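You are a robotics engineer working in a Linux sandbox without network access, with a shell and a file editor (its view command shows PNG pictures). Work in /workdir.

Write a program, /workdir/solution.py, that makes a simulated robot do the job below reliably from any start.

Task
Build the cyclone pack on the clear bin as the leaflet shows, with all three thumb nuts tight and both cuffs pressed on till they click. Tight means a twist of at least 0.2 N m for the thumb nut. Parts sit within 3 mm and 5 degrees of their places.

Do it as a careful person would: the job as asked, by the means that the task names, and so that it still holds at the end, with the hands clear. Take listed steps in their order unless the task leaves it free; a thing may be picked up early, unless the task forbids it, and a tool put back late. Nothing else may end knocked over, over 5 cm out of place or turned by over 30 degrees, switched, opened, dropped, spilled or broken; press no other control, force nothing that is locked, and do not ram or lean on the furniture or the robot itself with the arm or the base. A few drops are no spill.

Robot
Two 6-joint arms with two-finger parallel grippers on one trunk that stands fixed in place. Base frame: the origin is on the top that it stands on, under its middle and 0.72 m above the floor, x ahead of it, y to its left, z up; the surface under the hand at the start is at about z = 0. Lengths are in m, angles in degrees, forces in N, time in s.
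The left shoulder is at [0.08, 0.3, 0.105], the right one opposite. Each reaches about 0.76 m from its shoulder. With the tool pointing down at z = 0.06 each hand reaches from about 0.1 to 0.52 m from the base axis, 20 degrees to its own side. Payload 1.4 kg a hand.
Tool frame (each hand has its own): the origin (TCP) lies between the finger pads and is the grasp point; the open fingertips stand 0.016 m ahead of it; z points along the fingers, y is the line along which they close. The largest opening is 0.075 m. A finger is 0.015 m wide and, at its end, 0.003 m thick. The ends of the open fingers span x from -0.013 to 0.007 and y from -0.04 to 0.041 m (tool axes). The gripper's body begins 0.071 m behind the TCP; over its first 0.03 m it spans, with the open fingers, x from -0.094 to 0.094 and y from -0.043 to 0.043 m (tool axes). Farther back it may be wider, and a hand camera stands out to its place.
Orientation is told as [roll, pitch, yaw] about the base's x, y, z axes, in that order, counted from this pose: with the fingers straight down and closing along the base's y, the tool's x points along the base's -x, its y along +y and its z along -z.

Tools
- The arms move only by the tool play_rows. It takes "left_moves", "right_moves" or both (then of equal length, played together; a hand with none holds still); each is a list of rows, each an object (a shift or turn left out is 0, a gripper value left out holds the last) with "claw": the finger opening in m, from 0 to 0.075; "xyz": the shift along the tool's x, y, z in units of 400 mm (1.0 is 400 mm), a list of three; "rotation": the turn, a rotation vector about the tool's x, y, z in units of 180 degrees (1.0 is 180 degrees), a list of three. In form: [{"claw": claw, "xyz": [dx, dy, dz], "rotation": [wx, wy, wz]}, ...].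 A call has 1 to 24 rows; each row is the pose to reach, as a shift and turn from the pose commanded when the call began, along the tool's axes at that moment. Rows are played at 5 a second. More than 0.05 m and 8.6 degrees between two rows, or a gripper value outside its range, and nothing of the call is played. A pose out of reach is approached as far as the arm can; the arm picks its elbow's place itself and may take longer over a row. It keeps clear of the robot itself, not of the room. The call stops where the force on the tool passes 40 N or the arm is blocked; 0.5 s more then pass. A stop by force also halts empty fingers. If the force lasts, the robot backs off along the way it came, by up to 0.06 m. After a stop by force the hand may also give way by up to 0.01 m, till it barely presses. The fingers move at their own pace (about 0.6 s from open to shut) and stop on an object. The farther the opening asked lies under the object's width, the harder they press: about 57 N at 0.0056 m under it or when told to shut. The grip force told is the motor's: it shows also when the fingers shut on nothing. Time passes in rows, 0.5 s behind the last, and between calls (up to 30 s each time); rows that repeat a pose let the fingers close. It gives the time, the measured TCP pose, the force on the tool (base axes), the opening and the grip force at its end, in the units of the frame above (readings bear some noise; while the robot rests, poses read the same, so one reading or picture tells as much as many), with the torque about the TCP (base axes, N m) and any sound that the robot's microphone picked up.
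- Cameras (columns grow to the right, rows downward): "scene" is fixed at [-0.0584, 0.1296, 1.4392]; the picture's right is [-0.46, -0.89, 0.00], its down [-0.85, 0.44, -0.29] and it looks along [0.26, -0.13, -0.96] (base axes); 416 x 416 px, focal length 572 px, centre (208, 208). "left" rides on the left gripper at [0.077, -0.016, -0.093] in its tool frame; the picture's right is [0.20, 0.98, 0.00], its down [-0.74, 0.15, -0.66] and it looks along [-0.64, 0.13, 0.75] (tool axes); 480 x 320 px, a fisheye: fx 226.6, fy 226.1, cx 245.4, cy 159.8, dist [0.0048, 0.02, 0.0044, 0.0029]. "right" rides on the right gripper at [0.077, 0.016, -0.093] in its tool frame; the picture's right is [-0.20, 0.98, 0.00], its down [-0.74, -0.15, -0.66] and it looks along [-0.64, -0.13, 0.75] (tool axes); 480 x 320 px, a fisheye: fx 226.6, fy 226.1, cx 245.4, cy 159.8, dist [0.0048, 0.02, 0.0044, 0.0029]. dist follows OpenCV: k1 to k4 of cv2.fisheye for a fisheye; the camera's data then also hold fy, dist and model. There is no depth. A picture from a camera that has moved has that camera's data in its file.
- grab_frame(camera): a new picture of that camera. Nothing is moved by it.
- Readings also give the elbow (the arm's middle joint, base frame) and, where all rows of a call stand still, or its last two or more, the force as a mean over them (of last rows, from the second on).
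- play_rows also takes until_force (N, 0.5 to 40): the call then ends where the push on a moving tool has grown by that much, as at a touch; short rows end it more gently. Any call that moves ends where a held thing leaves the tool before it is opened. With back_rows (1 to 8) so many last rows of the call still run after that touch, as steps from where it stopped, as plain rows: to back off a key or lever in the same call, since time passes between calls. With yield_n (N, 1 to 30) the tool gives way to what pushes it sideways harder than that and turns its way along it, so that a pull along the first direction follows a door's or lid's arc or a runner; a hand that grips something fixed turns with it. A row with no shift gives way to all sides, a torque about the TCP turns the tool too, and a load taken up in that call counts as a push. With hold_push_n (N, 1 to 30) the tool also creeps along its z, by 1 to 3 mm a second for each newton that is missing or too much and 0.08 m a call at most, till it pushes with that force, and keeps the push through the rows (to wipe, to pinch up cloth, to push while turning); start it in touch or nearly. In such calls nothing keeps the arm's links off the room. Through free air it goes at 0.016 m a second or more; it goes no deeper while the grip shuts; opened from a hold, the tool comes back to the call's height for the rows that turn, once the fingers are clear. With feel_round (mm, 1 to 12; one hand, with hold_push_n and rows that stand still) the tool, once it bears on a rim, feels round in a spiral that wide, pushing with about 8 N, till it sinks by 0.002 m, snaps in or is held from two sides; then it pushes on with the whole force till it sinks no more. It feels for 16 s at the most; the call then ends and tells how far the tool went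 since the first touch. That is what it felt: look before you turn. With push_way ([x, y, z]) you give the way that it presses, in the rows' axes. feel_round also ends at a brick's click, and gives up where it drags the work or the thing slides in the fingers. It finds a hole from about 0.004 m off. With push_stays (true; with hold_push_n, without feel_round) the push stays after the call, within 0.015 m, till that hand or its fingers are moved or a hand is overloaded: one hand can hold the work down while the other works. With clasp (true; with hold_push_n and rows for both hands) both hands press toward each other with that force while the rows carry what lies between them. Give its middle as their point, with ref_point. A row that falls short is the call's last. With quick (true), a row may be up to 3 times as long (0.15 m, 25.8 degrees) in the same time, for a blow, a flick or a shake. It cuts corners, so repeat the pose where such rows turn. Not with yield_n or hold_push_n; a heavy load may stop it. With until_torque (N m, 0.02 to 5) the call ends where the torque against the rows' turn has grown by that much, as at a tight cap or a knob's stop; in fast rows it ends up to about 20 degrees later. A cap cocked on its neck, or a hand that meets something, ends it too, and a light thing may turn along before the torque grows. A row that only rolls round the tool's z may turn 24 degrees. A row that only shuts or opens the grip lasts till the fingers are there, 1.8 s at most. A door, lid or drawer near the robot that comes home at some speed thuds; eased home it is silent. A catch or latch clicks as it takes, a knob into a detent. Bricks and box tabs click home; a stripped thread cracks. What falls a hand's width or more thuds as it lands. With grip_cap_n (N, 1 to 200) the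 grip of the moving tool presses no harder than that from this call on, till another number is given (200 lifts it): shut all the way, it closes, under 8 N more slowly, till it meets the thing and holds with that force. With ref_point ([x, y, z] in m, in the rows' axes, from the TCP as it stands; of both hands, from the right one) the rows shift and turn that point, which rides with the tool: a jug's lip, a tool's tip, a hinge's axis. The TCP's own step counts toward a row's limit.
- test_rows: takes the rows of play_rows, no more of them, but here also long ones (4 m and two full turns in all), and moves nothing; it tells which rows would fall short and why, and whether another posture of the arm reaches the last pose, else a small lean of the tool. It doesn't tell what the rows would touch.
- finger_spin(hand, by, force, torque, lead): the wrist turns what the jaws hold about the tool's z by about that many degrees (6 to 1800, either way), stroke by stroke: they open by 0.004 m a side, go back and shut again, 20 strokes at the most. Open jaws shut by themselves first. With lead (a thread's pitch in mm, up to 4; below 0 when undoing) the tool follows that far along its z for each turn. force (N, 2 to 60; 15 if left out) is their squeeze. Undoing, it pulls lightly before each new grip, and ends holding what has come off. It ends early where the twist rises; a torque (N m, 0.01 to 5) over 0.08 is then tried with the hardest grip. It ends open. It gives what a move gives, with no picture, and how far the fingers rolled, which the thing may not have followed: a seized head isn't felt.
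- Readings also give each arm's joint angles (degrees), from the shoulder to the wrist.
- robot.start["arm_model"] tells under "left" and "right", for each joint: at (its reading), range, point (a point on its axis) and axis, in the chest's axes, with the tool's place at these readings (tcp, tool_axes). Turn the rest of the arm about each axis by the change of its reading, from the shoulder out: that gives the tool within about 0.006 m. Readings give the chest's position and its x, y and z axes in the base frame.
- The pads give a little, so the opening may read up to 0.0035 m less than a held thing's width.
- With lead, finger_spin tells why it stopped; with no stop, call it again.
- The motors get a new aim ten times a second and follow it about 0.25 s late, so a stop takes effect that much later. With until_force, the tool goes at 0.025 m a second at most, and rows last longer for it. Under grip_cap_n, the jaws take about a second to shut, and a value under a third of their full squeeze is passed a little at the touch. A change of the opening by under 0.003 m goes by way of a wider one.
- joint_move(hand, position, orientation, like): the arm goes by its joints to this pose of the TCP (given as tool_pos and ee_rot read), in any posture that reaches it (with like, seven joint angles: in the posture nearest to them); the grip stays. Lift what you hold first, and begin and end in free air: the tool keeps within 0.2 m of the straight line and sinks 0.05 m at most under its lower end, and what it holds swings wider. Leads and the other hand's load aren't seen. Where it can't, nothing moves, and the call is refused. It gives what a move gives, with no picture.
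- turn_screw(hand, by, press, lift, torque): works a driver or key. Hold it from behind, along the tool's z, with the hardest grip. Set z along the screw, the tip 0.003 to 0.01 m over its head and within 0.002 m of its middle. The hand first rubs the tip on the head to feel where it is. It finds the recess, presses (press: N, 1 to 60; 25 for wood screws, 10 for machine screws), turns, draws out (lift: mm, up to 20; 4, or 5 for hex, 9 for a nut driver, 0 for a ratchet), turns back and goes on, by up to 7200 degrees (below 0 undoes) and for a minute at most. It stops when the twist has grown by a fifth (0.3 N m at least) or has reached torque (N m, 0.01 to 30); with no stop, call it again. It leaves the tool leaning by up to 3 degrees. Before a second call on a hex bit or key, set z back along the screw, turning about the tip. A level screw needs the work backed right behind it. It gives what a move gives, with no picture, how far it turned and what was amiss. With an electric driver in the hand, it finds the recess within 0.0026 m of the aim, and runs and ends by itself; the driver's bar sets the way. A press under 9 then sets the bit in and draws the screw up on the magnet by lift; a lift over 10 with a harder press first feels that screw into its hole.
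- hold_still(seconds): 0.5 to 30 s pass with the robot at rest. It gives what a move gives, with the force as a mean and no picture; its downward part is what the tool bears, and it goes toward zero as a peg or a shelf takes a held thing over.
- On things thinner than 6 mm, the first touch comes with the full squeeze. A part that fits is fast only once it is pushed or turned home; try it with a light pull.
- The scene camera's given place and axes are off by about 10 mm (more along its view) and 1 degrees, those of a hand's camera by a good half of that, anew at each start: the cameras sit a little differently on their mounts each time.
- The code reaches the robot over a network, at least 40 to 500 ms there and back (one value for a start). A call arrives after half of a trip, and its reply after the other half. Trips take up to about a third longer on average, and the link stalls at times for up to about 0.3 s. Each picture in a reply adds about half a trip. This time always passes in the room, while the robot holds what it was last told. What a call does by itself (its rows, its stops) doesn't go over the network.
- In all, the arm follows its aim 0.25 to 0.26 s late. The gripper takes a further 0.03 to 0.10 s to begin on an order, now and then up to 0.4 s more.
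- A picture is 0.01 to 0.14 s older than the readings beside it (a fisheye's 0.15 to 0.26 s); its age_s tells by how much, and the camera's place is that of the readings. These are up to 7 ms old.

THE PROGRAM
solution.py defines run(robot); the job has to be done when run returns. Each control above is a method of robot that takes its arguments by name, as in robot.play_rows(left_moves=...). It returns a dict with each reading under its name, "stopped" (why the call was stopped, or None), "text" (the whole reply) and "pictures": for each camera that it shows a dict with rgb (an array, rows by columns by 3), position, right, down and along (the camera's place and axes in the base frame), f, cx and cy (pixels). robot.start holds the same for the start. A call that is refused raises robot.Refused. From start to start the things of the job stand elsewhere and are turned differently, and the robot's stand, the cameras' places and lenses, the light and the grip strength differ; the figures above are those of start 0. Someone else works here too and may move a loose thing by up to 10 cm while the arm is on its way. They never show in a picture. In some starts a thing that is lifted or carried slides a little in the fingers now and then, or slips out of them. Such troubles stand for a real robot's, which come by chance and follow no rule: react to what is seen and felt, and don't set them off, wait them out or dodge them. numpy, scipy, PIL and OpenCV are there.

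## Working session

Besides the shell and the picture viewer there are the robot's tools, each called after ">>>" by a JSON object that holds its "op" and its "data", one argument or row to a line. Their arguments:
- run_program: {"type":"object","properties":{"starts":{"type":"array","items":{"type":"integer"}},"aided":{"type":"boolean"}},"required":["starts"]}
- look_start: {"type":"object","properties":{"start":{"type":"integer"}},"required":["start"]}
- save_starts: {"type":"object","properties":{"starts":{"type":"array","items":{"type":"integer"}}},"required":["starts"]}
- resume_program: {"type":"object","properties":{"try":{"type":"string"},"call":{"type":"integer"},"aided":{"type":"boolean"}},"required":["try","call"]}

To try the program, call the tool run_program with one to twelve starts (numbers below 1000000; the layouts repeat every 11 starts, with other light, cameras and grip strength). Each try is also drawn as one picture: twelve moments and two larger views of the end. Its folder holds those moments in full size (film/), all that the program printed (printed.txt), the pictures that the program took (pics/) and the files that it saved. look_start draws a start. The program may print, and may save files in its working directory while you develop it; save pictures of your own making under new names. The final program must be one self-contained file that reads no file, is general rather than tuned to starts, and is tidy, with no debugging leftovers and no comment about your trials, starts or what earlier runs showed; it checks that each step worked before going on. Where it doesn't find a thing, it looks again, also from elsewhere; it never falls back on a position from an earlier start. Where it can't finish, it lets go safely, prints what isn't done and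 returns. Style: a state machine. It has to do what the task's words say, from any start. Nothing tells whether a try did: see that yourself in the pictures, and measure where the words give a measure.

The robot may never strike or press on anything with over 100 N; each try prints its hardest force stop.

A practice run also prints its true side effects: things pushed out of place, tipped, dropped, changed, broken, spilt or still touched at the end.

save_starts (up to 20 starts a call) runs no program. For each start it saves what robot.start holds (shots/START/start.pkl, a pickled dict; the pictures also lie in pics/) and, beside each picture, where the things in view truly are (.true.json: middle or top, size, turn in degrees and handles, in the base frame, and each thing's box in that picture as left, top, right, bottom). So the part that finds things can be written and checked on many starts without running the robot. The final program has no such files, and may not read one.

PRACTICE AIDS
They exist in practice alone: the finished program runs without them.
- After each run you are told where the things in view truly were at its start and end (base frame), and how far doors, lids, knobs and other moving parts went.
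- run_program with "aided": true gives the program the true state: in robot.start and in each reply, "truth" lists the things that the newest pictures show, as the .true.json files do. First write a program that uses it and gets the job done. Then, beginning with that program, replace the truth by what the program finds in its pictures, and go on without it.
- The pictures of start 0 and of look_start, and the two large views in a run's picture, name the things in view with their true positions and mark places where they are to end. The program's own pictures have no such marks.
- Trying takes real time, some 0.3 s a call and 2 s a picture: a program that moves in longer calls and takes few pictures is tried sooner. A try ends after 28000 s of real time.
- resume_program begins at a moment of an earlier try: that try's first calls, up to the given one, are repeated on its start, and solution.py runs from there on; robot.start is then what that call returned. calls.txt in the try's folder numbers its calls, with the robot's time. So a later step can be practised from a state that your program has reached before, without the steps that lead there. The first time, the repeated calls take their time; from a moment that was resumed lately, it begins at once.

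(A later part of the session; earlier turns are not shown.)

```bash
cd /workdir; cat src/c_fit.py src/d_parts.py
```

```text
# ---------------------------------------------------------------- shapes and their outlines

class Shape:
    """A rigid thing made of turned solids and straight edges; measures are in mm.

    A solid is (x, y, profile). Its profile runs through points (r, z) with the material on the
    left; a third entry marks a rim that shows even where it is no outline. Holes (x, y, r) go
    through flat faces. A line is (start, end).
    """

    def __init__(self, solids, holes=(), lines=()):
        walls, rims = [], []
        for x, y, profile in solids:
            normals = []
            for a, b in zip(profile, profile[1:]):
                length = math.hypot(b[0] - a[0], b[1] - a[1]) + 1e-9
                normals.append(((b[1] - a[1]) / length, (a[0] - b[0]) / length))
                walls.append((x, y, a[0], a[1], b[0], b[1]))
            for k, corner in enumerate(profile):
                closed = profile[0][:2] == profile[-1][:2]
                if corner[0] <= 0 or (closed and k == len(profile) - 1):
                    continue
                before = normals[k - 1] if k or closed else normals[0]
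                after = normals[min(k, len(normals) - 1)]
                shows = len(corner) > 2
                if not shows and before[0] * after[1] - before[1] * after[0] <= 0.01:
                    continue
                count = int(min(72, max(14, 2.2 * corner[0])))
                for angle in (np.arange(count) + 0.5) * 2 * math.pi / count:
                    c, s = math.cos(angle), math.sin(angle)
                    rims.append((x + corner[0] * c, y + corner[0] * s, corner[1], -s, c, 0,
                                 before[0] * c, before[0] * s, before[1],
                                 after[0] * c, after[0] * s, after[1], shows))
        for start, end in lines:
            start, end = np.array(start, float), np.array(end, float)
            length = norm(end - start)
            count = max(2, int(length / 4))
            for share in (np.arange(count) + 0.5) / count:
                rims.append((*(start + share * (end - start)), *((end - start) / length), *[0] * 6, 1))
        rims = np.array(rims, float).reshape(-1, 13)
        self.rim_points, self.rim_ways = rims[:, :3] * MM, rims[:, 3:6]
        self.rim_faces, self.rim_shows = (rims[:, 6:9], rims[:, 9:12]), rims[:, 12] > 0
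        walls = np.array(walls, float).reshape(-1, 6) * MM
        flat = np.abs(walls[:, 5] - walls[:, 3]) < 1e-6
        self.flats, self.slopes = walls[flat], walls[~flat]
        self.holes = np.array(holes, float).reshape(-1, 3) * MM
        self.height = walls[:, [3, 5]].max() if len(walls) else 0.0
        self.radius = (np.hypot(walls[:, 0], walls[:, 1]) + walls[:, [2, 4]].max(1)).max() if len(walls) else 0.0
        sides = []
        for x, y, r0, z0, r1, z1 in self.slopes[self.slopes[:, 5] > self.slopes[:, 3] + 4.5 * MM]:
            count = int((z1 - z0) / (2.2 * MM))
            for share in (np.arange(count) + 0.5) / count:
                sides.append((x, y, r0 + share * (r1 - r0), z0 + share * (z1 - z0), (r1 - r0) / (z1 - z0)))
        self.sides = np.array(sides).reshape(-1, 5)

    def edges(self, eye):
        """Points and directions of the edges that would show from eye if nothing hid them."""
        sight = eye - self.rim_points
        facing = [(sight * face).sum(1) for face in self.rim_faces]
        keep = self.rim_shows | (facing[0] * facing[1] < 0)
        points, ways = [self.rim_points[keep]], [self.rim_ways[keep]]
        x, y, r, z, slope = self.sides.T
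        cosine = (r + slope * (eye[2] - z)) / (np.hypot(eye[0] - x, eye[1] - y) + 1e-9)
        keep = np.abs(cosine) < 0.97
        for sign in (-1, 1):
            angle = np.arctan2(eye[1] - y, eye[0] - x) + sign * np.arccos(np.clip(cosine, -1, 1))
            c, s = np.cos(angle), np.sin(angle)
            points.append(np.c_[x + r * c, y + r * s, z][keep])
            ways.append(np.c_[slope * c, slope * s, np.ones_like(c)][keep])
        return np.concatenate(points), np.concatenate(ways)

    def hides(self, points, eye):
        """Whether the shape lies between each point and eye."""
        way = eye - points
        way /= np.linalg.norm(way, axis=1)[:, None]
        px, py, pz = points.T[:, :, None]
        dx, dy, dz = way.T[:, :, None]
        near = 0.6 * MM
        x, y, r0, z0, r1, _ = self.flats.T
        s = (z0 - pz) / np.where(np.abs(dz) < 1e-9, 1e-9, dz)
        X, Y = px + s * dx, py + s * dy
        r = np.hypot(X - x, Y - y)
        hit = (s > near) & ((r - r0) * (r - r1) < 0)
        if len(self.holes):
            i, j = np.nonzero(hit)
            hx, hy, hr = self.holes.T
            hit[i, j] = ~(np.hypot(X[i, j, None] - hx, Y[i, j, None] - hy) < hr).any(1)
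        hidden = hit.any(1)
        x, y, r0, z0, r1, z1 = self.slopes.T
        slope = (r1 - r0) / (z1 - z0)
        radius = r0 + slope * (pz - z0) - 0.05 * MM * np.sign(z1 - z0)
        a = dx * dx + dy * dy - (slope * dz) ** 2
        a = np.where(np.abs(a) < 1e-9, 1e-9, a)
        b = (px - x) * dx + (py - y) * dy - radius * slope * dz
        disc = b * b - a * ((px - x) ** 2 + (py - y) ** 2 - radius ** 2)
        root = np.sqrt(np.maximum(disc, 0))
        for s in ((-b - root) / a, (-b + root) / a):
            z = pz + s * dz
            hidden |= ((disc > 0) & (s > near) & ((z - z0) * (z - z1) < 0)).any(1)
        return hidden


def hidden_by(bodies, points, eye):
    """Whether any of the bodies (shape, pose) lies between each point and eye."""
    hidden = np.zeros(len(points), bool)
    way = eye - points
    length = np.linalg.norm(way, axis=1)
    for shape, T in bodies:
        offset = apply(T, [0, 0, shape.height / 2]) - points
        along = np.clip((offset * way).sum(1) / length ** 2, 0, 1)
        reach = math.hypot(shape.radius, shape.height / 2)
        rows = np.flatnonzero(~hidden & (np.linalg.norm(offset - along[:, None] * way, axis=1) < reach))
        if len(rows):
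            back = inverse(T)
            hidden[rows] = shape.hides(apply(back, points[rows]), apply(back, eye))
    return hidden


def sample(image, pixels):
    """Bilinear samples of an image at an array of pixels."""
    pixels = np.asarray(pixels, np.float32)
    flat = pixels.reshape(-1, 2)
    if not len(flat):
        return np.zeros(pixels.shape[:-1] + image.shape[2:], image.dtype)
    padded = np.zeros((-(-len(flat) // 512) * 512, 2), np.float32)
    padded[:len(flat)] = flat
    values = cv2.remap(image, padded.reshape(-1, 512, 2), None, cv2.INTER_LINEAR)
    return values.reshape((-1,) + image.shape[2:])[:len(flat)].reshape(pixels.shape[:-1] + image.shape[2:])


class Trace:
    """The edges of a shape that show in one view, and the picture's edges beside them."""

    STEP = 0.5

    def __init__(self, view, shape, T, others=(), reach=4.0):
        self.view = view
        eye = view.T[:3, 3]
        points, ways = shape.edges(apply(inverse(T), eye))
        pixels = view.project(apply(T, points))
        keep = np.flatnonzero(view.shows(apply(T, points)))
        keep = keep[~hidden_by([(shape, T), *others], apply(T, points[keep]), eye)]
        self.points, self.pixels = points[keep], pixels[keep]
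        along = view.project(apply(T, self.points + 0.1 * MM * ways[keep])) - self.pixels
        along /= np.linalg.norm(along, axis=1)[:, None] + 1e-12
        self.normals = np.c_[-along[:, 1], along[:, 0]]
        self.offsets = np.arange(-reach - self.STEP, reach + self.STEP + 0.01, self.STEP)
        spots = self.pixels[:, None, :] + self.offsets[:, None] * self.normals[:, None, :]
        slopes = sample(view.slopes(), spots).reshape(len(keep), len(self.offsets), 2, 3)
        across = np.linalg.norm(np.einsum("nkac,na->nkc", slopes, self.normals), axis=2)
        sideways = np.linalg.norm(np.einsum("nkac,na->nkc", slopes, along), axis=2)
        left, middle, right = across[:, :-2], across[:, 1:-1], across[:, 2:]
        peak = (middle > left) & (middle >= right) & (middle > 1.3 * sideways[:, 1:-1])
        peak &= view.inside(spots[:, 1:-1])
        bend = np.minimum(left + right - 2 * middle, -1e-6)
        self.found = self.offsets[1:-1] + self.STEP * np.clip(0.5 * (left - right) / bend, -0.5, 0.5)
        strength = np.where(peak, middle, 0)
        self.trust = strength ** 2 / (strength ** 2 + 5.0 ** 2)
        self.trust *= np.sqrt(strength / (strength.max(1, keepdims=True, initial=0) + 1e-6))

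    def moved(self, T):
        """How far each edge point has moved across its edge when the shape is at T."""
        return ((self.view.project(apply(T, self.points)) - self.pixels) * self.normals).sum(1)

    def match(self, moved, width):
        """Distance to the likeliest picture edge and the weight that it deserves."""
        miss = self.found - moved[:, None]
        weight = self.trust / (1 + (miss / width) ** 2) ** 2
        rows, best = np.arange(len(miss)), weight.argmax(1)
        return miss[rows, best], weight[rows, best]


class Fit:
    """Result of a fit: the motion, the share of edges found, their number and what stays unsure."""

    def __init__(self, T, quality, count, spread, step):
        self.T, self.quality, self.count, self.spread, self.step = T, quality, count, spread, step


def fit_shapes(bodies, views, spread, frame, others=(), reach=4.0, start=None):
    """Finds the one motion that lays the bodies (shape, pose) on the edges in the views.

    spread tells how large it may be: three shifts and three turns in the axes of frame.
    The search begins at start. The result's T is the motion.
    """
    spread = np.maximum(np.array(spread, float), 1e-7)
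    free = np.flatnonzero(spread > 1e-6)
    back = inverse(frame)

    def motion(x):
        return frame @ pose(x[:3], turn(x[3:])) @ back

    x = np.zeros(6) if start is None else np.array(start, float)
    quality, count, H = 0.0, 0, np.diag(spread[free] ** -2.0)
    for span, widths in ((reach, (0.7 * reach, 0.5 * reach, 0.35 * reach, 1.2)), (2.5, (1.2, 0.9, 0.7, 0.7))):
        moved = [(shape, motion(x) @ T) for shape, T in bodies]
        traces = [(Trace(view, shape, T, [*others, *moved[:k], *moved[k + 1:]], span), bodies[k][1])
                  for view in views for k, (shape, T) in enumerate(moved)]
        traces = [(trace, T) for trace, T in traces if len(trace.points) >= 6]
        if not traces:
            return Fit(motion(x), 0.0, 0, spread, x)
        count = sum(len(trace.points) for trace, _ in traces)
        J = np.stack([np.concatenate([trace.moved(motion(x + 1e-5 * np.eye(6)[k]) @ T) for trace, T in traces])
                      for k in free], 1) * 1e5
        traces = [trace for trace, _ in traces]
        bounds = np.cumsum([len(trace.points) for trace in traces])[:-1]
        share = np.concatenate([np.full(len(t.points), min(1.0, 80 / len(t.points))) for t in traces])
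        begun = x.copy()
        for width in np.repeat(widths, 2):
            shifts = np.split(J @ (x - begun)[free], bounds)
            miss, weight = map(np.concatenate, zip(*[t.match(m, width) for t, m in zip(traces, shifts)]))
            quality = float(weight.mean())
            weight = weight * share / max(0.6, 0.6 * width) ** 2
            H = J.T @ (J * weight[:, None]) + np.diag(spread[free] ** -2.0)
            x[free] += np.linalg.solve(H, J.T @ (weight * miss) - x[free] / spread[free] ** 2)
    left = np.zeros(6)
    left[free] = np.sqrt(np.diag(np.linalg.inv(H)))
    return Fit(motion(x), quality, count, left, x)


# ---------------------------------------------------------------- the parts (mm)

def ring(count, radius, first=0.0):
    angles = np.radians(first + 360.0 * np.arange(count) / count)
    return [(radius * math.cos(a), radius * math.sin(a)) for a in angles]


EARS = ring(3, 70.1)
CONE_HOLES = ring(6, 38.1, 30.0)
INLET = (-81.2, 0.0)


def pipe(inner, outer, low, high):
    return [(inner, low), (outer, low), (outer, high), (inner, high, 1), (inner, low)]


def plate_shape(low, high, ear_high, hole, hub):
    holes = [(x, y, hole) for x, y in CONE_HOLES] if hole else []
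    solids = [(0, 0, [(0, low), (56.2, low), (56.2, high)] + hub)]
    solids += [(x, y, pipe(3.3, 8.35, low, ear_high)) for x, y in EARS]
    solids += [(x, y, [(r + 0.01, high), (r, high), (r, low), (r + 0.01, low)]) for x, y, r in holes]
    return Shape(solids, holes)


def plate_bulk(high, ear_low, ear_high, *hub):
    return [(0, 0, 0, 56.2, 0, high), *[(x, y, 0, 8.4, ear_low, ear_high) for x, y in EARS],
            *[(0, 0, 0, r, 0, z) for r, z in hub]]


class Kind:
    """A sort of part.

    bulk lists rings (x, y, inner, outer, low, high) that enclose it. It is gripped where it is
    width wide, with the fingertips at the height tips. seat is the height of its foot in the
    pack, and entry the height at which its foot begins to meet what guides it.
    """

    def __init__(self, name, shape, bulk, width=0.0, tips=0.0, seat=0.0, entry=0.0):
        self.name, self.shape, self.bulk = name, shape, np.array(bulk, float) * MM
        self.width, self.tips, self.seat, self.entry = width * MM, tips * MM, seat * MM, entry * MM
        self.height = self.bulk[:, 5].max()
        self.radius = (np.hypot(self.bulk[:, 0], self.bulk[:, 1]) + self.bulk[:, 3]).max()
        self.eared = self.keyed = self.radius > 0.06
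        points = []
        for x, y, _, outer, low, high in self.bulk:
            for radius in np.arange(outer, 0, -0.014):
                for z in np.linspace(low, high, 2 + int((high - low) / 0.02) * (radius == outer)):
                    points += [(x + u, y + v, z) for u, v in ring(max(4, int(radius / 0.002)), radius)]
        self.skin = np.array(points)


def turned(profile):
    return Shape([(0, 0, profile)])


TUBE = Kind("red dust tube",
            turned([(0, 0), (15.8, 0), (15.8, 22.8), (23.9, 22.8), (23.9, 26), (15.9, 26), (15.9, 78),
                    (13, 78, 1), (13, 20), (0, 20)]),
            [(0, 0, 0, 16, 0, 78), (0, 0, 0, 24, 22, 26)], width=32, tips=57, seat=14, entry=27)
INLET_CUFF = Kind("green inlet cuff",
                  turned([(11, 0), (16.2, 0), (16.2, 33), (14.5, 36), (11, 36, 1), (11, 0)]),
                  [(0, 0, 0, 16.3, 0, 36)], width=31, tips=13, seat=62, entry=71)
SHROUD = Kind("mesh shroud",
              turned([(0, 0), (28.2, 0), (28.2, 52), (26, 52), (25.9, 49.4), (16.6, 49.4, 1),
                      (16.6, 20), (0, 20)]),
              [(0, 0, 0, 28.2, 0, 52)], width=56, tips=36, seat=40, entry=92)
CARRIER = Kind("black cone carrier", plate_shape(0, 5, 19, 10.6, [(7.55, 5), (7.55, 43), (0, 43)]),
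               plate_bulk(5, 0, 19, (7.6, 43)), width=15, tips=20, seat=104, entry=145)
CONE = Kind("purple cone",
            turned([(0, 0), (4.2, 0), (11, 30), (12.45, 30), (12.45, 44), (9.9, 44, 1), (2, 3), (0, 3)]),
            [(0, 0, 0, 12.5, 30, 44), (0, 0, 0, 10.5, 15, 30), (0, 0, 0, 7.5, 0, 15)],
            width=25, tips=33, seat=79, entry=109)
GASKET = Kind("orange gasket",
              plate_shape(0, 4.2, 4.2, 6.35, [(12.2, 4.2), (12.2, 15.3), (8.5, 15.3, 1), (8.5, 1), (0, 1)]),
              plate_bulk(4.2, 0, 4.2, (12.2, 15.3)), width=24, tips=6.5, seat=123, entry=147)
PLATE = Kind("grey vortex plate",
             plate_shape(12, 16, 16, 3.3, [(16.2, 16), (16.2, 36), (13, 36, 1), (13, 17), (0, 17)]),
             plate_bulk(16, 12, 16, (16.3, 36)), width=32, tips=19, seat=115, entry=135)
FILTER = Kind("white pleated filter", turned(pipe(17.1, 22.2, 0, 32)),
              [(0, 0, 0, 22.4, 0, 32)], width=44, tips=12, seat=131, entry=151)
SLEEVE = Kind("blue foam sleeve", turned(pipe(23.1, 28.9, 0, 31)),
              [(0, 0, 0, 29, 0, 31)], width=57, tips=11, seat=131, entry=163)
LID = Kind("purple filter lid",
           plate_shape(0, 4.3, 4.3, 0, [(33.3, 4.3), (33.3, 33.7), (29.1, 38.6), (16.4, 38.6), (16.4, 50),
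                                        (10.6, 50), (10.6, 60), (8.5, 60, 1), (8.5, 40), (0, 40)]),
           plate_bulk(4.3, 0, 4.3, (33.4, 38.6), (16.4, 50), (11, 60)), width=32, tips=40.5,
           seat=131, entry=163)
NUT = Kind("thumb nut",
           turned([(0, 0), (12.45, 0), (12.45, 14.5), (5.6, 14.5), (5.1, 15.5, 1), (0, 15.5)]),
           [(0, 0, 0, 12.6, 0, 15)], width=25, tips=3.5, seat=135, entry=145)
OUTLET_CUFF = Kind("yellow outlet cuff",
                   turned([(10.6, 0), (16, 0), (16, 14), (14.8, 14), (14.8, 28), (10.6, 28, 1), (10.6, 0)]),
                   [(0, 0, 0, 16.1, 0, 28)], width=31, tips=7, seat=181, entry=191)

SQUARE = [(75.3, 75.3, 5), (-75.3, 75.3, 5), (-75.3, -75.3, 5), (75.3, -75.3, 5)]
BIN = Kind("clear bin",
           Shape([(0, 0, [(53, 98.7), (57, 98.7), (57, 104), (53, 104), (53, 98.7)]),
                  (0, 0, [(0, 11.5), (11.4, 11.5), (11.4, 26.5, 1), (0, 26.5)]),
                  (0, 0, [(61.1, 5), (61.1, 22.1, 1), (56.1, 22.1), (56.1, 11.5, 1), (0, 11.5)]),
                  (*INLET, [(0, 33), (16.3, 33), (16.3, 62), (11.4, 62, 1), (11.4, 70.7), (0, 70.7)]),
                  *[(x, y, [(0, 92.5), (8.4, 92.5), (8.4, 104), (3, 104), (3, 144.5), (0, 144.5)])
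                    for x, y in EARS]],
                 lines=list(zip(SQUARE, SQUARE[1:] + SQUARE[:1]))),
           [(0, 0, 0, 75, 0, 7), *[(x, y, 0, 30, 0, 8) for x, y in ring(4, 75, 45)],
            (0, 0, 53, 57, 0, 104), (0, 0, 53, 61, 0, 22), (0, 0, 0, 11.4, 0, 27),
            (*INLET, 0, 16.3, 33, 62), (*INLET, 0, 11.4, 62, 71), (-68, 0, 0, 15, 33, 62),
            *[(x, y, 0, 8.4, 92, 104) for x, y in EARS], *[(x, y, 0, 3, 104, 145) for x, y in EARS]])
RACK = Kind("wooden rack", Shape([]),
            [(x, y, 0, 27, 0, 40) for x in (-37, 0, 37) for y in (-19, 19)])


class Thing:
    """A part in the room and its pose."""

    def __init__(self, kind, T):
        self.kind, self.T, self.fitted = kind, T, False

    def bulk(self):
        """Upright rings that enclose it."""
        rings = self.kind.bulk.copy()
        if lean_of(self.T) < 8:
            rings[:, :2] = apply(self.T, np.c_[rings[:, :2], rings[:, 4:].mean(1)])[:, :2]
            rings[:, 4:] += self.T[2, 3]
            return rings
        points = apply(self.T, self.kind.skin)
        size = 4 * MM
        return np.c_[points[:, :2], np.tile([0, size], (len(points), 1)), points[:, 2:] + [-size, 0]]


def distances(spheres, rings):
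    """Gap between each sphere (x, y, z, r) and the nearest of the rings."""
    low, high = spheres[:, :3].min(0) - 0.07, spheres[:, :3].max(0) + 0.07
    near = (rings[:, :2] + rings[:, 3:4] > low[:2]).all(1) & (rings[:, :2] - rings[:, 3:4] < high[:2]).all(1)
    rings = rings[near & (rings[:, 5] > low[2])]
    x, y, z = spheres.T[:3, :, None]
    out = np.hypot(x - rings[:, 0], y - rings[:, 1])
    radial = np.maximum(np.where(rings[:, 2] > 0, rings[:, 2] - out, -1.0), out - rings[:, 3])
    axial = np.maximum(rings[:, 4] - z, z - rings[:, 5])
    outside = np.hypot(np.maximum(radial, 0), np.maximum(axial, 0))
    gaps = (outside + np.minimum(np.maximum(radial, axial), 0)).min(1, initial=0.1)
    return gaps - spheres[:, 3]
```

```bash
cd /workdir; sed -n 315,366p src/a_base.py; sed -n 1,45p src/c_gauge.py; cat dev/t_common.py dev/t4.py mk.sh
```

```text
        """Whether each point is in the picture and not behind the robot."""
        shown = self.inside(self.project(points))
        shown[shown] = ~(self.behind_hand(points[shown], margin) | self.behind_other_arm(points[shown]))
        return shown

    def sees(self, point, within):
        """Whether the point is near and roughly ahead of the camera."""
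        way = point - self.T[:3, 3]
        return norm(way) < within and way @ self.T[:3, 2] > 0.4 * norm(way)

    def free_pixels(self):
        """Mask of the pixels that show the room."""
        pixels = np.dstack(np.meshgrid(np.arange(120), np.arange(80))).reshape(-1, 2) * 4 + 1.5
        free = self.inside(pixels) & ~self.behind_hand(self.T[:3, 3] + self.rays(pixels), 3 * MM)
        return np.kron(free.reshape(80, 120), np.ones((4, 4))).astype(np.uint8)

    def slopes(self):
        """Colour gradients along x and y, on a scale that does not depend on the light."""
        if self.gradient is None:
            light = cv2.GaussianBlur((self.rgb.astype(np.float32) / 180) ** 2.2, (0, 0), 0.6)
            around = cv2.blur(cv2.blur(light.mean(2), (15, 15)), (15, 15)) + 0.03
            self.gradient = np.dstack([cv2.Scharr(light, -1, 1, 0), cv2.Scharr(light, -1, 0, 1)])
            self.gradient *= (2.6 * around ** -0.8)[..., None]
        return self.gradient

    def bend(self, angle):
        k, a = self.dist, angle * angle
        return angle * (1 + a * (k[0] + a * (k[1] + a * (k[2] + a * k[3]))))

    def pixels_of(self, X):
        """Pixels of points given in the camera's frame."""
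        r = np.hypot(X[..., 0], X[..., 1]) + 1e-12
        scale = self.bend(np.arctan2(r, X[..., 2])) / r
        return X[..., :2] * scale[..., None] * self.lens[:2] + self.lens[2:]

    def project(self, points):
        return self.pixels_of((np.asarray(points) - self.T[:3, 3]) @ self.T[:3, :3])

    def bearings(self, pixels):
        """Unit rays of pixels in the camera's frame."""
        xy = (np.asarray(pixels, float) - self.lens[2:]) / self.lens[:2]
        r = np.hypot(xy[..., 0], xy[..., 1]) + 1e-12
        table = np.linspace(0, 1.5, 600)
        angle = np.interp(r, self.bend(table), table)
        return np.concatenate([xy * (np.sin(angle) / r)[..., None], np.cos(angle)[..., None]], -1)

    def rays(self, pixels):
        return self.bearings(pixels) @ self.T[:3, :3].T

    def on_plane(self, pixels, height):
        ray = self.rays(pixels)
        return self.T[:3, 3] + ray * ((height - self.T[2, 3]) / ray[..., 2])[..., None]


# ---------------------------------------------------------------- self-calibration

FINGER_EDGES = np.array([[(6.67, 3.41, 12), (6.93, 7.44, -11.81)], [(6.93, 7.44, -11.81), (6.9, 21.37, -45)],
                         [(-54.67, 2.53, -40), (-11.01, -0.37, 8)]]) * MM


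def pixel_slopes(view, points):
    """Pixels of points, and how they change with the point (3) and with the camera's pose and lens (10)."""
    pixels = view.project(points)
    by_point = np.stack([(view.project(points + e) - pixels) * 1e6 for e in np.eye(3) * 1e-6], -1)
    by_view = np.empty((len(points), 2, 10))
    by_view[:, :, :3] = -by_point
    by_view[:, :, 3:6] = cross_rows(by_point, (points - view.T[:3, 3])[:, None, :])
    by_view[:, :, 6:8] = ((pixels - view.lens[2:]) / view.lens[:2])[:, :, None] * np.eye(2)
    by_view[:, :, 8:] = np.eye(2)
    return pixels, by_point, by_view


def gauge_mount(views):
    """Finds how a camera sits on its hand from the outline of the open fingers.

    Returns what this tells about the arm's errors (information matrix, errors), or None.
    """
    view, chain = views[0], views[0].chain
    light = np.mean([(v.rgb.mean(2) / 180) ** 2.2 for v in views], 0).astype(np.float32)
    half = np.mean([v.opening for v in views]) / 2
    share = np.linspace(0.05, 0.92, 12)[:, None]
    lines = [(edge + [0, half, 0]) * [1, side, 1] for side in (1, -1) for edge in FINGER_EDGES]
    points = np.vstack([a + share * (b - a) for a, b in lines])
    ahead = np.vstack([a + (share + 0.01) * (b - a) for a, b in lines])

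    def outline():
        view.recalibrate()
        pixels, _, by_view = pixel_slopes(view, apply(view.tool, points))
        along = (view.project(apply(view.tool, ahead)) - pixels) * np.repeat([1, -1], len(points) // 2)[:, None]
        normals = np.c_[-along[:, 1], along[:, 0]] / np.linalg.norm(along, axis=1)[:, None]
        return pixels, normals, np.einsum("na,nak->nk", normals, by_view)

    _, normals, _ = outline()
    shifts = np.stack(np.meshgrid(*[np.arange(-24, 25, 2) * MM] * 3), -1).reshape(-1, 1, 3)
    pixels = view.pixels_of(apply(inverse(view.T) @ view.tool, points) - shifts)
    soft = cv2.GaussianBlur(np.log(light + 0.05), (0, 0), 2.0)
    contrast = (sample(soft, pixels + 3 * normals) - sample(soft, pixels - 3 * normals)).mean(1)
import pickle
np.set_printoptions(suppress=True,linewidth=200)
KN=dict(tube=TUBE,shroud=SHROUD,carrier=CARRIER,cone=CONE,gasket=GASKET,plate=PLATE,filter=FILTER,sleeve=SLEEVE,lid=LID,nut=NUT,green=INLET_CUFF,yellow=OUTLET_CUFF,bin=BIN)
def world0(rig):
    E_,O=pickle.load(open('/workdir/dev/cal0.pkl','rb'))
    for h in HANDS: rig.arms[h].chain.errors=E_[h].copy()
    T=[Thing(KN[n],T) for n,T in O]+[Thing(NUT,pose([0.37,0.245,0])),Thing(RACK,pose([0.283,-0.15,0]))]
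    return T
def seat_of(bin_,kind,k):
    xy={CONE:CONE_HOLES,NUT:EARS,INLET_CUFF:[INLET]}.get(kind,[(0,0)])[k]
    return bin_.T@pose([xy[0]*MM,xy[1]*MM,kind.seat])
STEPS=[(TUBE,0),(INLET_CUFF,0),(SHROUD,0),(CARRIER,0)]+[(CONE,k) for k in range(6)]+[(GASKET,0),(PLATE,0),(FILTER,0),(SLEEVE,0),(LID,0)]+[(NUT,k) for k in range(3)]+[(OUTLET_CUFF,0)]
_G=globals().copy()
def dump(obj,path):
    G=dump.__globals__;ids={id(v):k for k,v in G.items() if isinstance(v,Kind) or (isinstance(v,type) and v.__module__==Kind.__module__)}
    class P(pickle.Pickler):
        def persistent_id(s,o):
            if id(o) in ids: return ids[id(o)]
            if type(o).__name__=='Robot': return '_robot'
            if callable(o) and getattr(o,'__name__','')=='counted': return '_none'
        def reducer_override(s,o):
            if isinstance(o,View): return (object.__new__,(View,),dict(o.__dict__,gradient=None))
            if id(type(o)) in ids: return (object.__new__,(type(o),),o.__dict__)
            return NotImplemented
    with open(path,'wb') as f: P(f).dump(obj)
def load(path,robot=None):
    G=dump.__globals__
    class U(pickle.Unpickler):
        def persistent_load(s,k): return robot if k=='_robot' else None if k=='_none' else G[k]
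    return U(open(path,'rb')).load()
SURVEY = np.radians([
    [11, -36, 121, 77, 103, 35], [34, -35, 121, 81, 103, 47], [113, -36, 122, 75, 99, 28], [88, -37, 120, 80, 113, 54],
    [60, 5, 81, 78, 91, 2], [65, 0, 94, 46, 68, -25], [68, 15, 67, 80, 81, -28], [63, 16, 57, 80, 75, -28],
    [30, 33, 44, 80, 69, -43], [25, 31, 45, 81, 113, 42], [31, 17, 64, 80, 107, 44], [24, 14, 71, 80, 116, 61],
    [-48, 17, 79, 79, 56, 96], [-2, 13, 75, 63, 68, -36], [-6, 16, 67, 76, 61, -53], [17, -5, 90, 80, 75, -47],
    [-7, -35, 119, 80, 71, -51], [-35, -37, 120, 81, 77, -39]])
PARK=np.radians([-25,-35,105,70,90,0])
def run(robot):
    rig=Rig(robot);call=rig.call;TR=[];V=[]
    def counted(name,**kw):
        r=call(name,**kw)
        if name=='grab_frame' and 'truth' in r: TR.extend(r['truth']['things'] if isinstance(r['truth'],dict) else r['truth'])
        if name not in('grab_frame','test_rows'):
            extra=[l for l in r['text'].split('\n') if not l.startswith(('time','left_','right_','chest','left joints','right joints'))]
            if extra: print('   text:',len(V),extra)
        return r
    rig.call=counted
    for arm in rig.arms.values(): V.append(arm.look());arm.travel([PARK])
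    for arm in rig.arms.values():
        for q in SURVEY: arm.travel([q]);V.append(arm.look())
        arm.travel([PARK])
    U={}
    for t in TR: U[(t['name'],tuple(t['centre']))]=t
    for a in rig.arms.values(): a.rig=None
    dump((rig.arms,V,list(U.values())),'log.pkl')
#!/bin/bash
# usage: mk.sh tail-file "python assignments"
cat src/*.py dev/t_common.py $1 > solution.py; echo -e "$2" >> solution.py; python3 -m py_compile solution.py
```

```bash
cd /workdir; cat src/e_arm.py src/f_plan.py
```

```text
# ---------------------------------------------------------------- the hand's body

def finger_spheres():
    """One finger in the tool frame, with y counted outwards from its pad."""
    spheres = []
    for z in (14.5, 11, 7, 2.5, -3, -9, -16, -24, -33, -44, -56):
        radius = np.interp(-z, [-16, 12, 45, 60], [3, 7.6, 22, 25]) / 2
        back = np.interp(-z, [-16, -8, 40, 60], [-6, -12, -55, -75]) + radius
        front = 7 - radius
        count = 2 + int((front - back) / max(4.5, 1.5 * radius))
        spheres += [(x, radius, z, radius) for x in np.linspace(back, front, count)]
    return np.array(spheres + [(-88, 14, -60, 12)]) * MM


FINGER = finger_spheres()
PALM = np.array([(x, y, -79, 13) for x in (-82, -56, -30, -4) for y in (-32, -11, 11, 32)]
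                + [(-44, 0, -112, 44), (-44, 0, -150, 40)]) * MM
CAMERA = np.array([(85, -18, -102, 20), (57, -12, -104, 10), (35, -8, -110, 10), (15, -4, -116, 10)]) * MM
HAND_OUTLINE = np.array([(-44, 0, -130, 50), (-44, 0, -70, 65), (-10, 30, -15, 32), (-10, -30, -15, 32),
                         (75, 0, -102, 40)]) * MM


def hand_spheres(hand, opening):
    finger = FINGER + [0, opening / 2, 0, 0]
    return np.vstack([finger, finger * [1, -1, 1, 1], PALM, CAMERA * [1, SIDE[hand], 1, 1]])


def placed_spheres(T, spheres):
    return np.c_[apply(T, spheres[:, :3]), spheres[:, 3]]


# ---------------------------------------------------------------- moving an arm

class Arm:
    """One arm: what it reads, what it was told, and moves in true coordinates."""

    def __init__(self, rig, hand):
        start = rig.robot.start
        self.rig, self.hand = rig, hand
        self.chain = Chain(start["arm_model"][hand], np.array(start["chest position"]))
        self.q = read_joints(start, hand)
        self.drift = np.zeros(6)
        self.read(start)
        self.command = self.chain.forward(self.q)
        self.claw, self.stopped, self.in_step = self.opening, False, False

    def read(self, reply):
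        self.follow(self.chain.fine_angles(read_joints(reply, self.hand), read_pose(reply, self.hand)))
        self.opening = reply[self.hand + "_opening"]
        self.force = np.array(reply[self.hand + "_force"])
        self.moment = np.array(reply[self.hand + "_moment"])

    def follow(self, q):
        self.drift = np.clip(self.drift + (q - self.q) / Chain.PLAY, -1, 1)
        self.q = q

    def pose(self):
        """Where the tool truly is."""
        return self.chain.true_pose(self.q, self.drift)

    def rows(self, commands, claw=None):
        """Rows for play_rows that lead through the commanded poses."""
        rows, back = [], inverse(self.command)
        for T in commands:
            step = back @ T
            rows.append({"xyz": (step[:3, 3] / 0.4).tolist(),
                         "rotation": (turn_vector(step[:3, :3]) / math.pi).tolist()})
            if claw is not None:
                rows[-1]["claw"] = float(np.clip(claw, 0, 0.075))
        return rows

    def play(self, commands, claw=None, **options):
        """Plays the commanded poses; returns the last reply."""
        self.claw = self.claw if claw is None else claw
        for first in range(0, len(commands), 24):
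            chunk = commands[first:first + 24]
            reply = self.rig.call("play_rows", **{self.hand + "_moves": self.rows(chunk, claw)}, **options)
            self.command = chunk[-1]
            self.stopped = bool(reply["stopped"]) or "out of reach" in reply["text"]
            if self.stopped or "hold_push_n" in options or "yield_n" in options:
                self.command, self.in_step = self.chain.forward(self.q), False
            if self.stopped:
                break
        return reply

    def get_in_step(self):
        """Makes the robot's commanded pose a known one again, as it is lost at each stop."""
        if not self.in_step:
            self.command = self.chain.forward(self.q)
            angles = Rotation.from_matrix(self.command[:3, :3] @ TOOL_DOWN).as_euler("xyz", degrees=True)
            self.rig.call("joint_move", hand=self.hand, position=self.command[:3, 3].tolist(),
                          orientation=angles.tolist(), like=np.insert(np.degrees(self.q), 2, 0).tolist())
            self.in_step = True

    def along(self, path, pace=1.0):
        """Commanded poses, a row apart, that follow a path of joint angles and ease in and out."""
        fine = [path[0]]
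        for a, b in zip(path, path[1:]):
            count = 1 + int(np.abs(b - a).max() / 0.04)
            fine += [a + (b - a) * k / count for k in range(1, count + 1)]
        poses = [self.chain.forward(q) for q in fine]
        steps = [gap(A, B) for A, B in zip(poses, poses[1:])]
        length = np.cumsum([0] + [max(norm(s[:3]) / 0.04, norm(s[3:]) / 0.13, 1e-9) for s in steps]) / pace
        count = int(length[-1]) + 3
        speed = np.minimum(1.0, 0.4 * np.minimum(np.arange(count) + 1, count - np.arange(count)))
        marks = np.cumsum(speed) / speed.sum() * length[-1]
        return [self.chain.forward(np.array([np.interp(m, length, joint) for joint in np.array(fine).T]))
                for m in marks]

    def allows(self, path):
        """Whether the robot itself finds nothing against a path of joint angles from here."""
        self.get_in_step()
        path = [self.q, *path]
        spans = np.array([np.abs(b - a).max() for a, b in zip(path, path[1:])]) + 1e-6
        counts = 1 + (spans / spans.sum() * (24 - len(spans))).astype(int)
        poses = [self.chain.forward(a + (b - a) * k / count)
                 for a, b, count in zip(path, path[1:], counts) for k in range(1, count + 1)]
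        return "fall short" not in self.rig.call("test_rows", **{self.hand + "_moves": self.rows(poses)})["text"]

    def travel(self, path, claw=None, pace=1.0):
        """Follows a path of joint angles; returns whether nothing stopped it."""
        self.get_in_step()
        commands = self.along([self.q, *path], pace)
        self.play(self.line(gap(self.command, commands[0]), 0.04) + commands[1:] + commands[-1:] * 2, claw)
        return not self.stopped

    def line(self, step, row=0.01):
        """Commanded poses that go on by step (shift and turn) from the present command."""
        count = 1 + int(max(norm(step[:3]) / row, norm(step[3:]) / max(0.01, min(0.13, 8 * row))))
        return [nudged(self.command, step * k / count) for k in range(1, count + 1)]

    def shift(self, shift, row=0.01, **options):
        return self.play(self.line(np.r_[shift, 0, 0, 0], row), **options)

    def glide(self, T, row=0.01, **options):
        """Goes straight to the true pose T, as far as the joints' friction lets it."""
        aim = self.chain.forward(self.q) @ inverse(self.chain.true_pose(self.q)) @ T
        return self.play(self.line(gap(self.command, aim), row), **options)

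    def settle(self, T, within, tries=4):
        """Nudges the tool until its point is within (level, upright, turn) of T."""
        for _ in range(tries + 1):
            miss = gap(self.pose(), T)
            if norm(miss[:2]) < within[0] and abs(miss[2]) < within[1] and norm(miss[3:]) < within[2]:
                return True
            if _ < tries:
                commands = self.line(0.8 * miss, min(0.005, max(1e-4, 0.51 * norm(miss[:3]))))
                self.play(commands + commands[-1:])
        return False

    def grip(self, claw, **options):
        return self.play([self.command] * 3, claw, **options)

    def look(self):
        time.sleep(0.25)
        picture = self.rig.call("grab_frame", camera=self.hand)["pictures"][self.hand]
        return View(picture, self.hand, self.chain, self.q, self.drift, self.opening, self.other().outline())

    def other(self):
        return self.rig.arms[HANDS[self.hand == "left"]]

    def outline(self):
        """A few spheres that cover what the arm hides from a camera."""
        points = self.chain.frames(self.q)[1]
        upper = [(*(points[1] + (points[2] - points[1]) * share), 0.055) for share in (-0.25, 0, 0.25, 0.5, 0.75)]
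        return np.vstack([upper, self.link_spheres(self.q), placed_spheres(self.pose(), HAND_OUTLINE)])

    def link_spheres(self, q):
        _, points, _, _ = self.chain.frames(q, True)
        centres = [points[2] + (points[3] - points[2]) * share for share in (0, 0.25, 0.5, 0.75, 1)]
        return np.c_[centres + [points[4], points[5]], [0.05, 0.04, 0.04, 0.04, 0.045, 0.042, 0.042]]

    def spheres(self):
        return np.vstack([placed_spheres(self.pose(), hand_spheres(self.hand, self.opening)),
                          self.link_spheres(self.q)])


class Rig:
    """The robot with its two arms."""

    def __init__(self, robot):
        self.robot = robot
        self.arms = {hand: Arm(self, hand) for hand in HANDS}

    def call(self, name, **arguments):
        reply = getattr(self.robot, name)(**arguments)
        if "left_tool_pos" in reply:
            for arm in self.arms.values():
                arm.read(reply)
        return reply


# ---------------------------------------------------------------- planning

PAD = np.array([-1.0, 0.0, 9.0]) * MM
SHOULDER = np.array([0.029, 0.0, 0.092])
TRUNK = np.array([(0, 0, 0, 0.05, 0, 0.6)])
BASES = np.array([(0.06, y + dy, 0, r, 0, z) for y in (-0.3, 0.3)
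                  for dy, r, z in ((0, 0.052, 0.15), (-0.065, 0.05, 0.02), (0.065, 0.05, 0.02))])
LEAFLET = np.array([(0.685 + 0.25 * z, y, 0, 0.1, z, z + 0.05)
                    for y in np.arange(-0.04, 0.36, 0.05) for z in np.arange(0, 0.3, 0.05)])
NEXT_TABLES = np.array([(x, y, 0, 0.1, 0, z) for x in np.arange(0.15, 0.75, 0.06)
                        for y, z in ((-0.52, 0.1), (0.54, 0.06))])
FIXTURES = np.vstack([TRUNK, BASES, LEAFLET, NEXT_TABLES])


def grasp_pose(kind, bearing, tilt):
    """The tool's pose in the frame of a part that it grips."""
    R = tool_axes(bearing, tilt)
    angle = math.radians(abs(tilt))
    height = kind.tips + 7 * MM * math.cos(angle) + 8 * MM * math.sin(angle)
    return pose(UP * height - R @ PAD, R)


def clearance(spheres, rings):
    return distances(spheres, rings).min()


class Reach:
    """A straight way down to a pose of the tool, with its joint angles and what it costs."""

    def __init__(self, bearing, T, rise, path, opening, room, cost):
        self.bearing, self.T, self.rise, self.path = bearing, T, rise, path
        self.opening, self.room, self.cost = opening, room, cost


def plan_reach(arm, bearing, T, rise, width, slacks, rings):
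    """The way from rise above T down to T with the fingers round something width wide, or None."""
    top = arm.chain.solve(shifted(T, UP * rise))
    if top is None:
        return None
    best = None
    for slack in slacks:
        opening = min(0.075, width + 2 * slack)
        body = hand_spheres(arm.hand, opening)
        spheres = np.vstack([placed_spheres(shifted(T, UP * z), body)
                             for z in np.linspace(0, rise, 2 + int(rise / 0.03))])
        room = clearance(spheres, rings)
        if spheres[:, 2].min() > 0 and (best is None or room > best[0] + 0.5 * MM and best[0] < 5 * MM):
            best = room, opening
        if room > 5 * MM:
            break
    if best is None or best[0] < 1.0 * MM:
        return None
    path = [top, arm.chain.solve(T)]
    if path[-1] is None or clearance(arm.link_spheres(path[-1])[2:], rings) < 5 * MM:
        return None
    shoulder = arm.chain.points[0] * [1, 1, 0] + turn(arm.chain.axes[0] * top[0]) @ SHOULDER
    own = (np.linalg.norm(spheres[:, :3] - shoulder, axis=1) - spheres[:, 3]).min()
    if own < 0.04:
        return None
    limits = arm.chain.limits
    spare = np.degrees(np.minimum(np.array(path) - limits[:, 0], limits[:, 1] - np.array(path)).min())
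    cost = 3 * math.exp(-best[0] / (4 * MM)) + math.exp(-(spare - 3) / 4) + 0.15 * abs(path[-1][5])
    cost += 4 * math.exp((0.04 - own) / 0.012)
    return Reach(bearing, T, rise, path, best[1], best[0], cost)


def raised(arm, q, rise):
    """Joint angles with the tool higher by rise, leaning it further where that is needed."""
    T = shifted(arm.chain.true_pose(q), UP * rise)
    out = T[:3, 3] - arm.chain.points[0]
    axis = np.cross(out, UP) / norm(out[:2])
    for lean in range(0, 60, 8):
        found = arm.chain.solve(nudged(T, np.r_[0, 0, 0, axis * math.radians(lean)]))
        if found is not None:
            return found
    return None


def path_room(arm, path, body, rings, enough):
    """The least gap along a path of joint angles; near its ends a gap counts for more."""
    samples = [path[0]]
    for a, b in zip(path, path[1:]):
        count = 1 + int(np.abs((b - a) * [1, 1, 1, 0.6, 0.5, 0.4]).max() / 0.025)
        samples += [a + (b - a) * k / count for k in range(1, count + 1)]
    flaw = arm.chain.true_angles(path[-1], 0.0) - path[-1]
    ends = [arm.chain.frames(q + flaw, True)[0] for q in (path[0], path[-1])]
    least = np.inf
    for k in np.random.default_rng(0).permutation(len(samples)):
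        T = arm.chain.frames(samples[k] + flaw, True)[0]
        spheres = placed_spheres(T, body)
        if k % 3 == 0:
            spheres = np.vstack([spheres, arm.link_spheres(samples[k] + flaw)[2:]])
        room = min(clearance(spheres, rings), (spheres[:, 2] - spheres[:, 3]).min())
        away = min(norm(gap(T, end) * [1, 1, 1, 0.1, 0.1, 0.1]) for end in ends)
        least = min(least, room + max(0.0, 12 * MM - 0.3 * away))
        if least < enough:
            break
    return least


def plan_route(arm, start, goal, body, rings):
    """A path of joint angles from start to goal that keeps body clear of the rings, or None."""
    rises = (0, 0.03, 0.07, 0.12, 0.18)
    ups = [[q if not rise else raised(arm, q, rise) for rise in rises] for q in (start, goal)]
    best, best_room = None, 5 * MM
    for i, j in sorted(np.ndindex(len(rises), len(rises)), key=sum):
        if ups[0][i] is None or ups[1][j] is None:
            continue
        path = [start] + [ups[0][i]] * (i > 0) + [ups[1][j]] * (j > 0) + [goal]
        room = path_room(arm, path, body, rings, best_room)
        if room > best_room:
            best, best_room = path, room
        if best_room > 14 * MM:
            break
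    return best


class Transfer:
    """How one hand takes a part and brings it to its seat."""

    def __init__(self, arm, tilt, pick, place, seat, cost):
        self.arm, self.tilt, self.pick, self.place, self.seat, self.cost = arm, tilt, pick, place, seat, cost


def plan_transfers(arm, thing, seat, rings):
    """Ways for the arm to take the thing to the pose seat, the best first."""
    kind, found = thing.kind, []
    rise = max(kind.entry + 8 * MM, 0.114 * (kind in (TUBE, SHROUD)), 0.133 * (kind is CONE),
               0.154 * (kind is PLATE)) - kind.seat
    lift = min(kind.height - kind.tips + 0.022, 0.045)
    for tilt in (20, 26, 14, 32, 38, 46):
        extra = abs(tilt - 20) / 25
        if found and found[0].cost < extra + 0.3:
            continue
        places = {}
        for bearing in range(0, 360, 15):
            T = seat @ grasp_pose(kind, bearing, tilt)
            reach = plan_reach(arm, bearing, T, rise, kind.width, (3 * MM,), rings)
            if reach:
                places[bearing] = reach
        for bearing in range(0, 360, 15):
            fitting = [reach for key, reach in places.items() if not kind.eared or (key - bearing) % 120 == 0]
            T = thing.T @ grasp_pose(kind, bearing, tilt)
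            pick = fitting and plan_reach(arm, bearing, T, lift, kind.width, (8 * MM, 5.5 * MM, 4 * MM), rings)
            if pick:
                place = min(fitting, key=lambda reach: reach.cost)
                found.append(Transfer(arm, tilt, pick, place, seat @ pose(R=yaw_turn(place.bearing - bearing)),
                                      pick.cost + place.cost + extra))
        found.sort(key=lambda transfer: transfer.cost)
    return found
```

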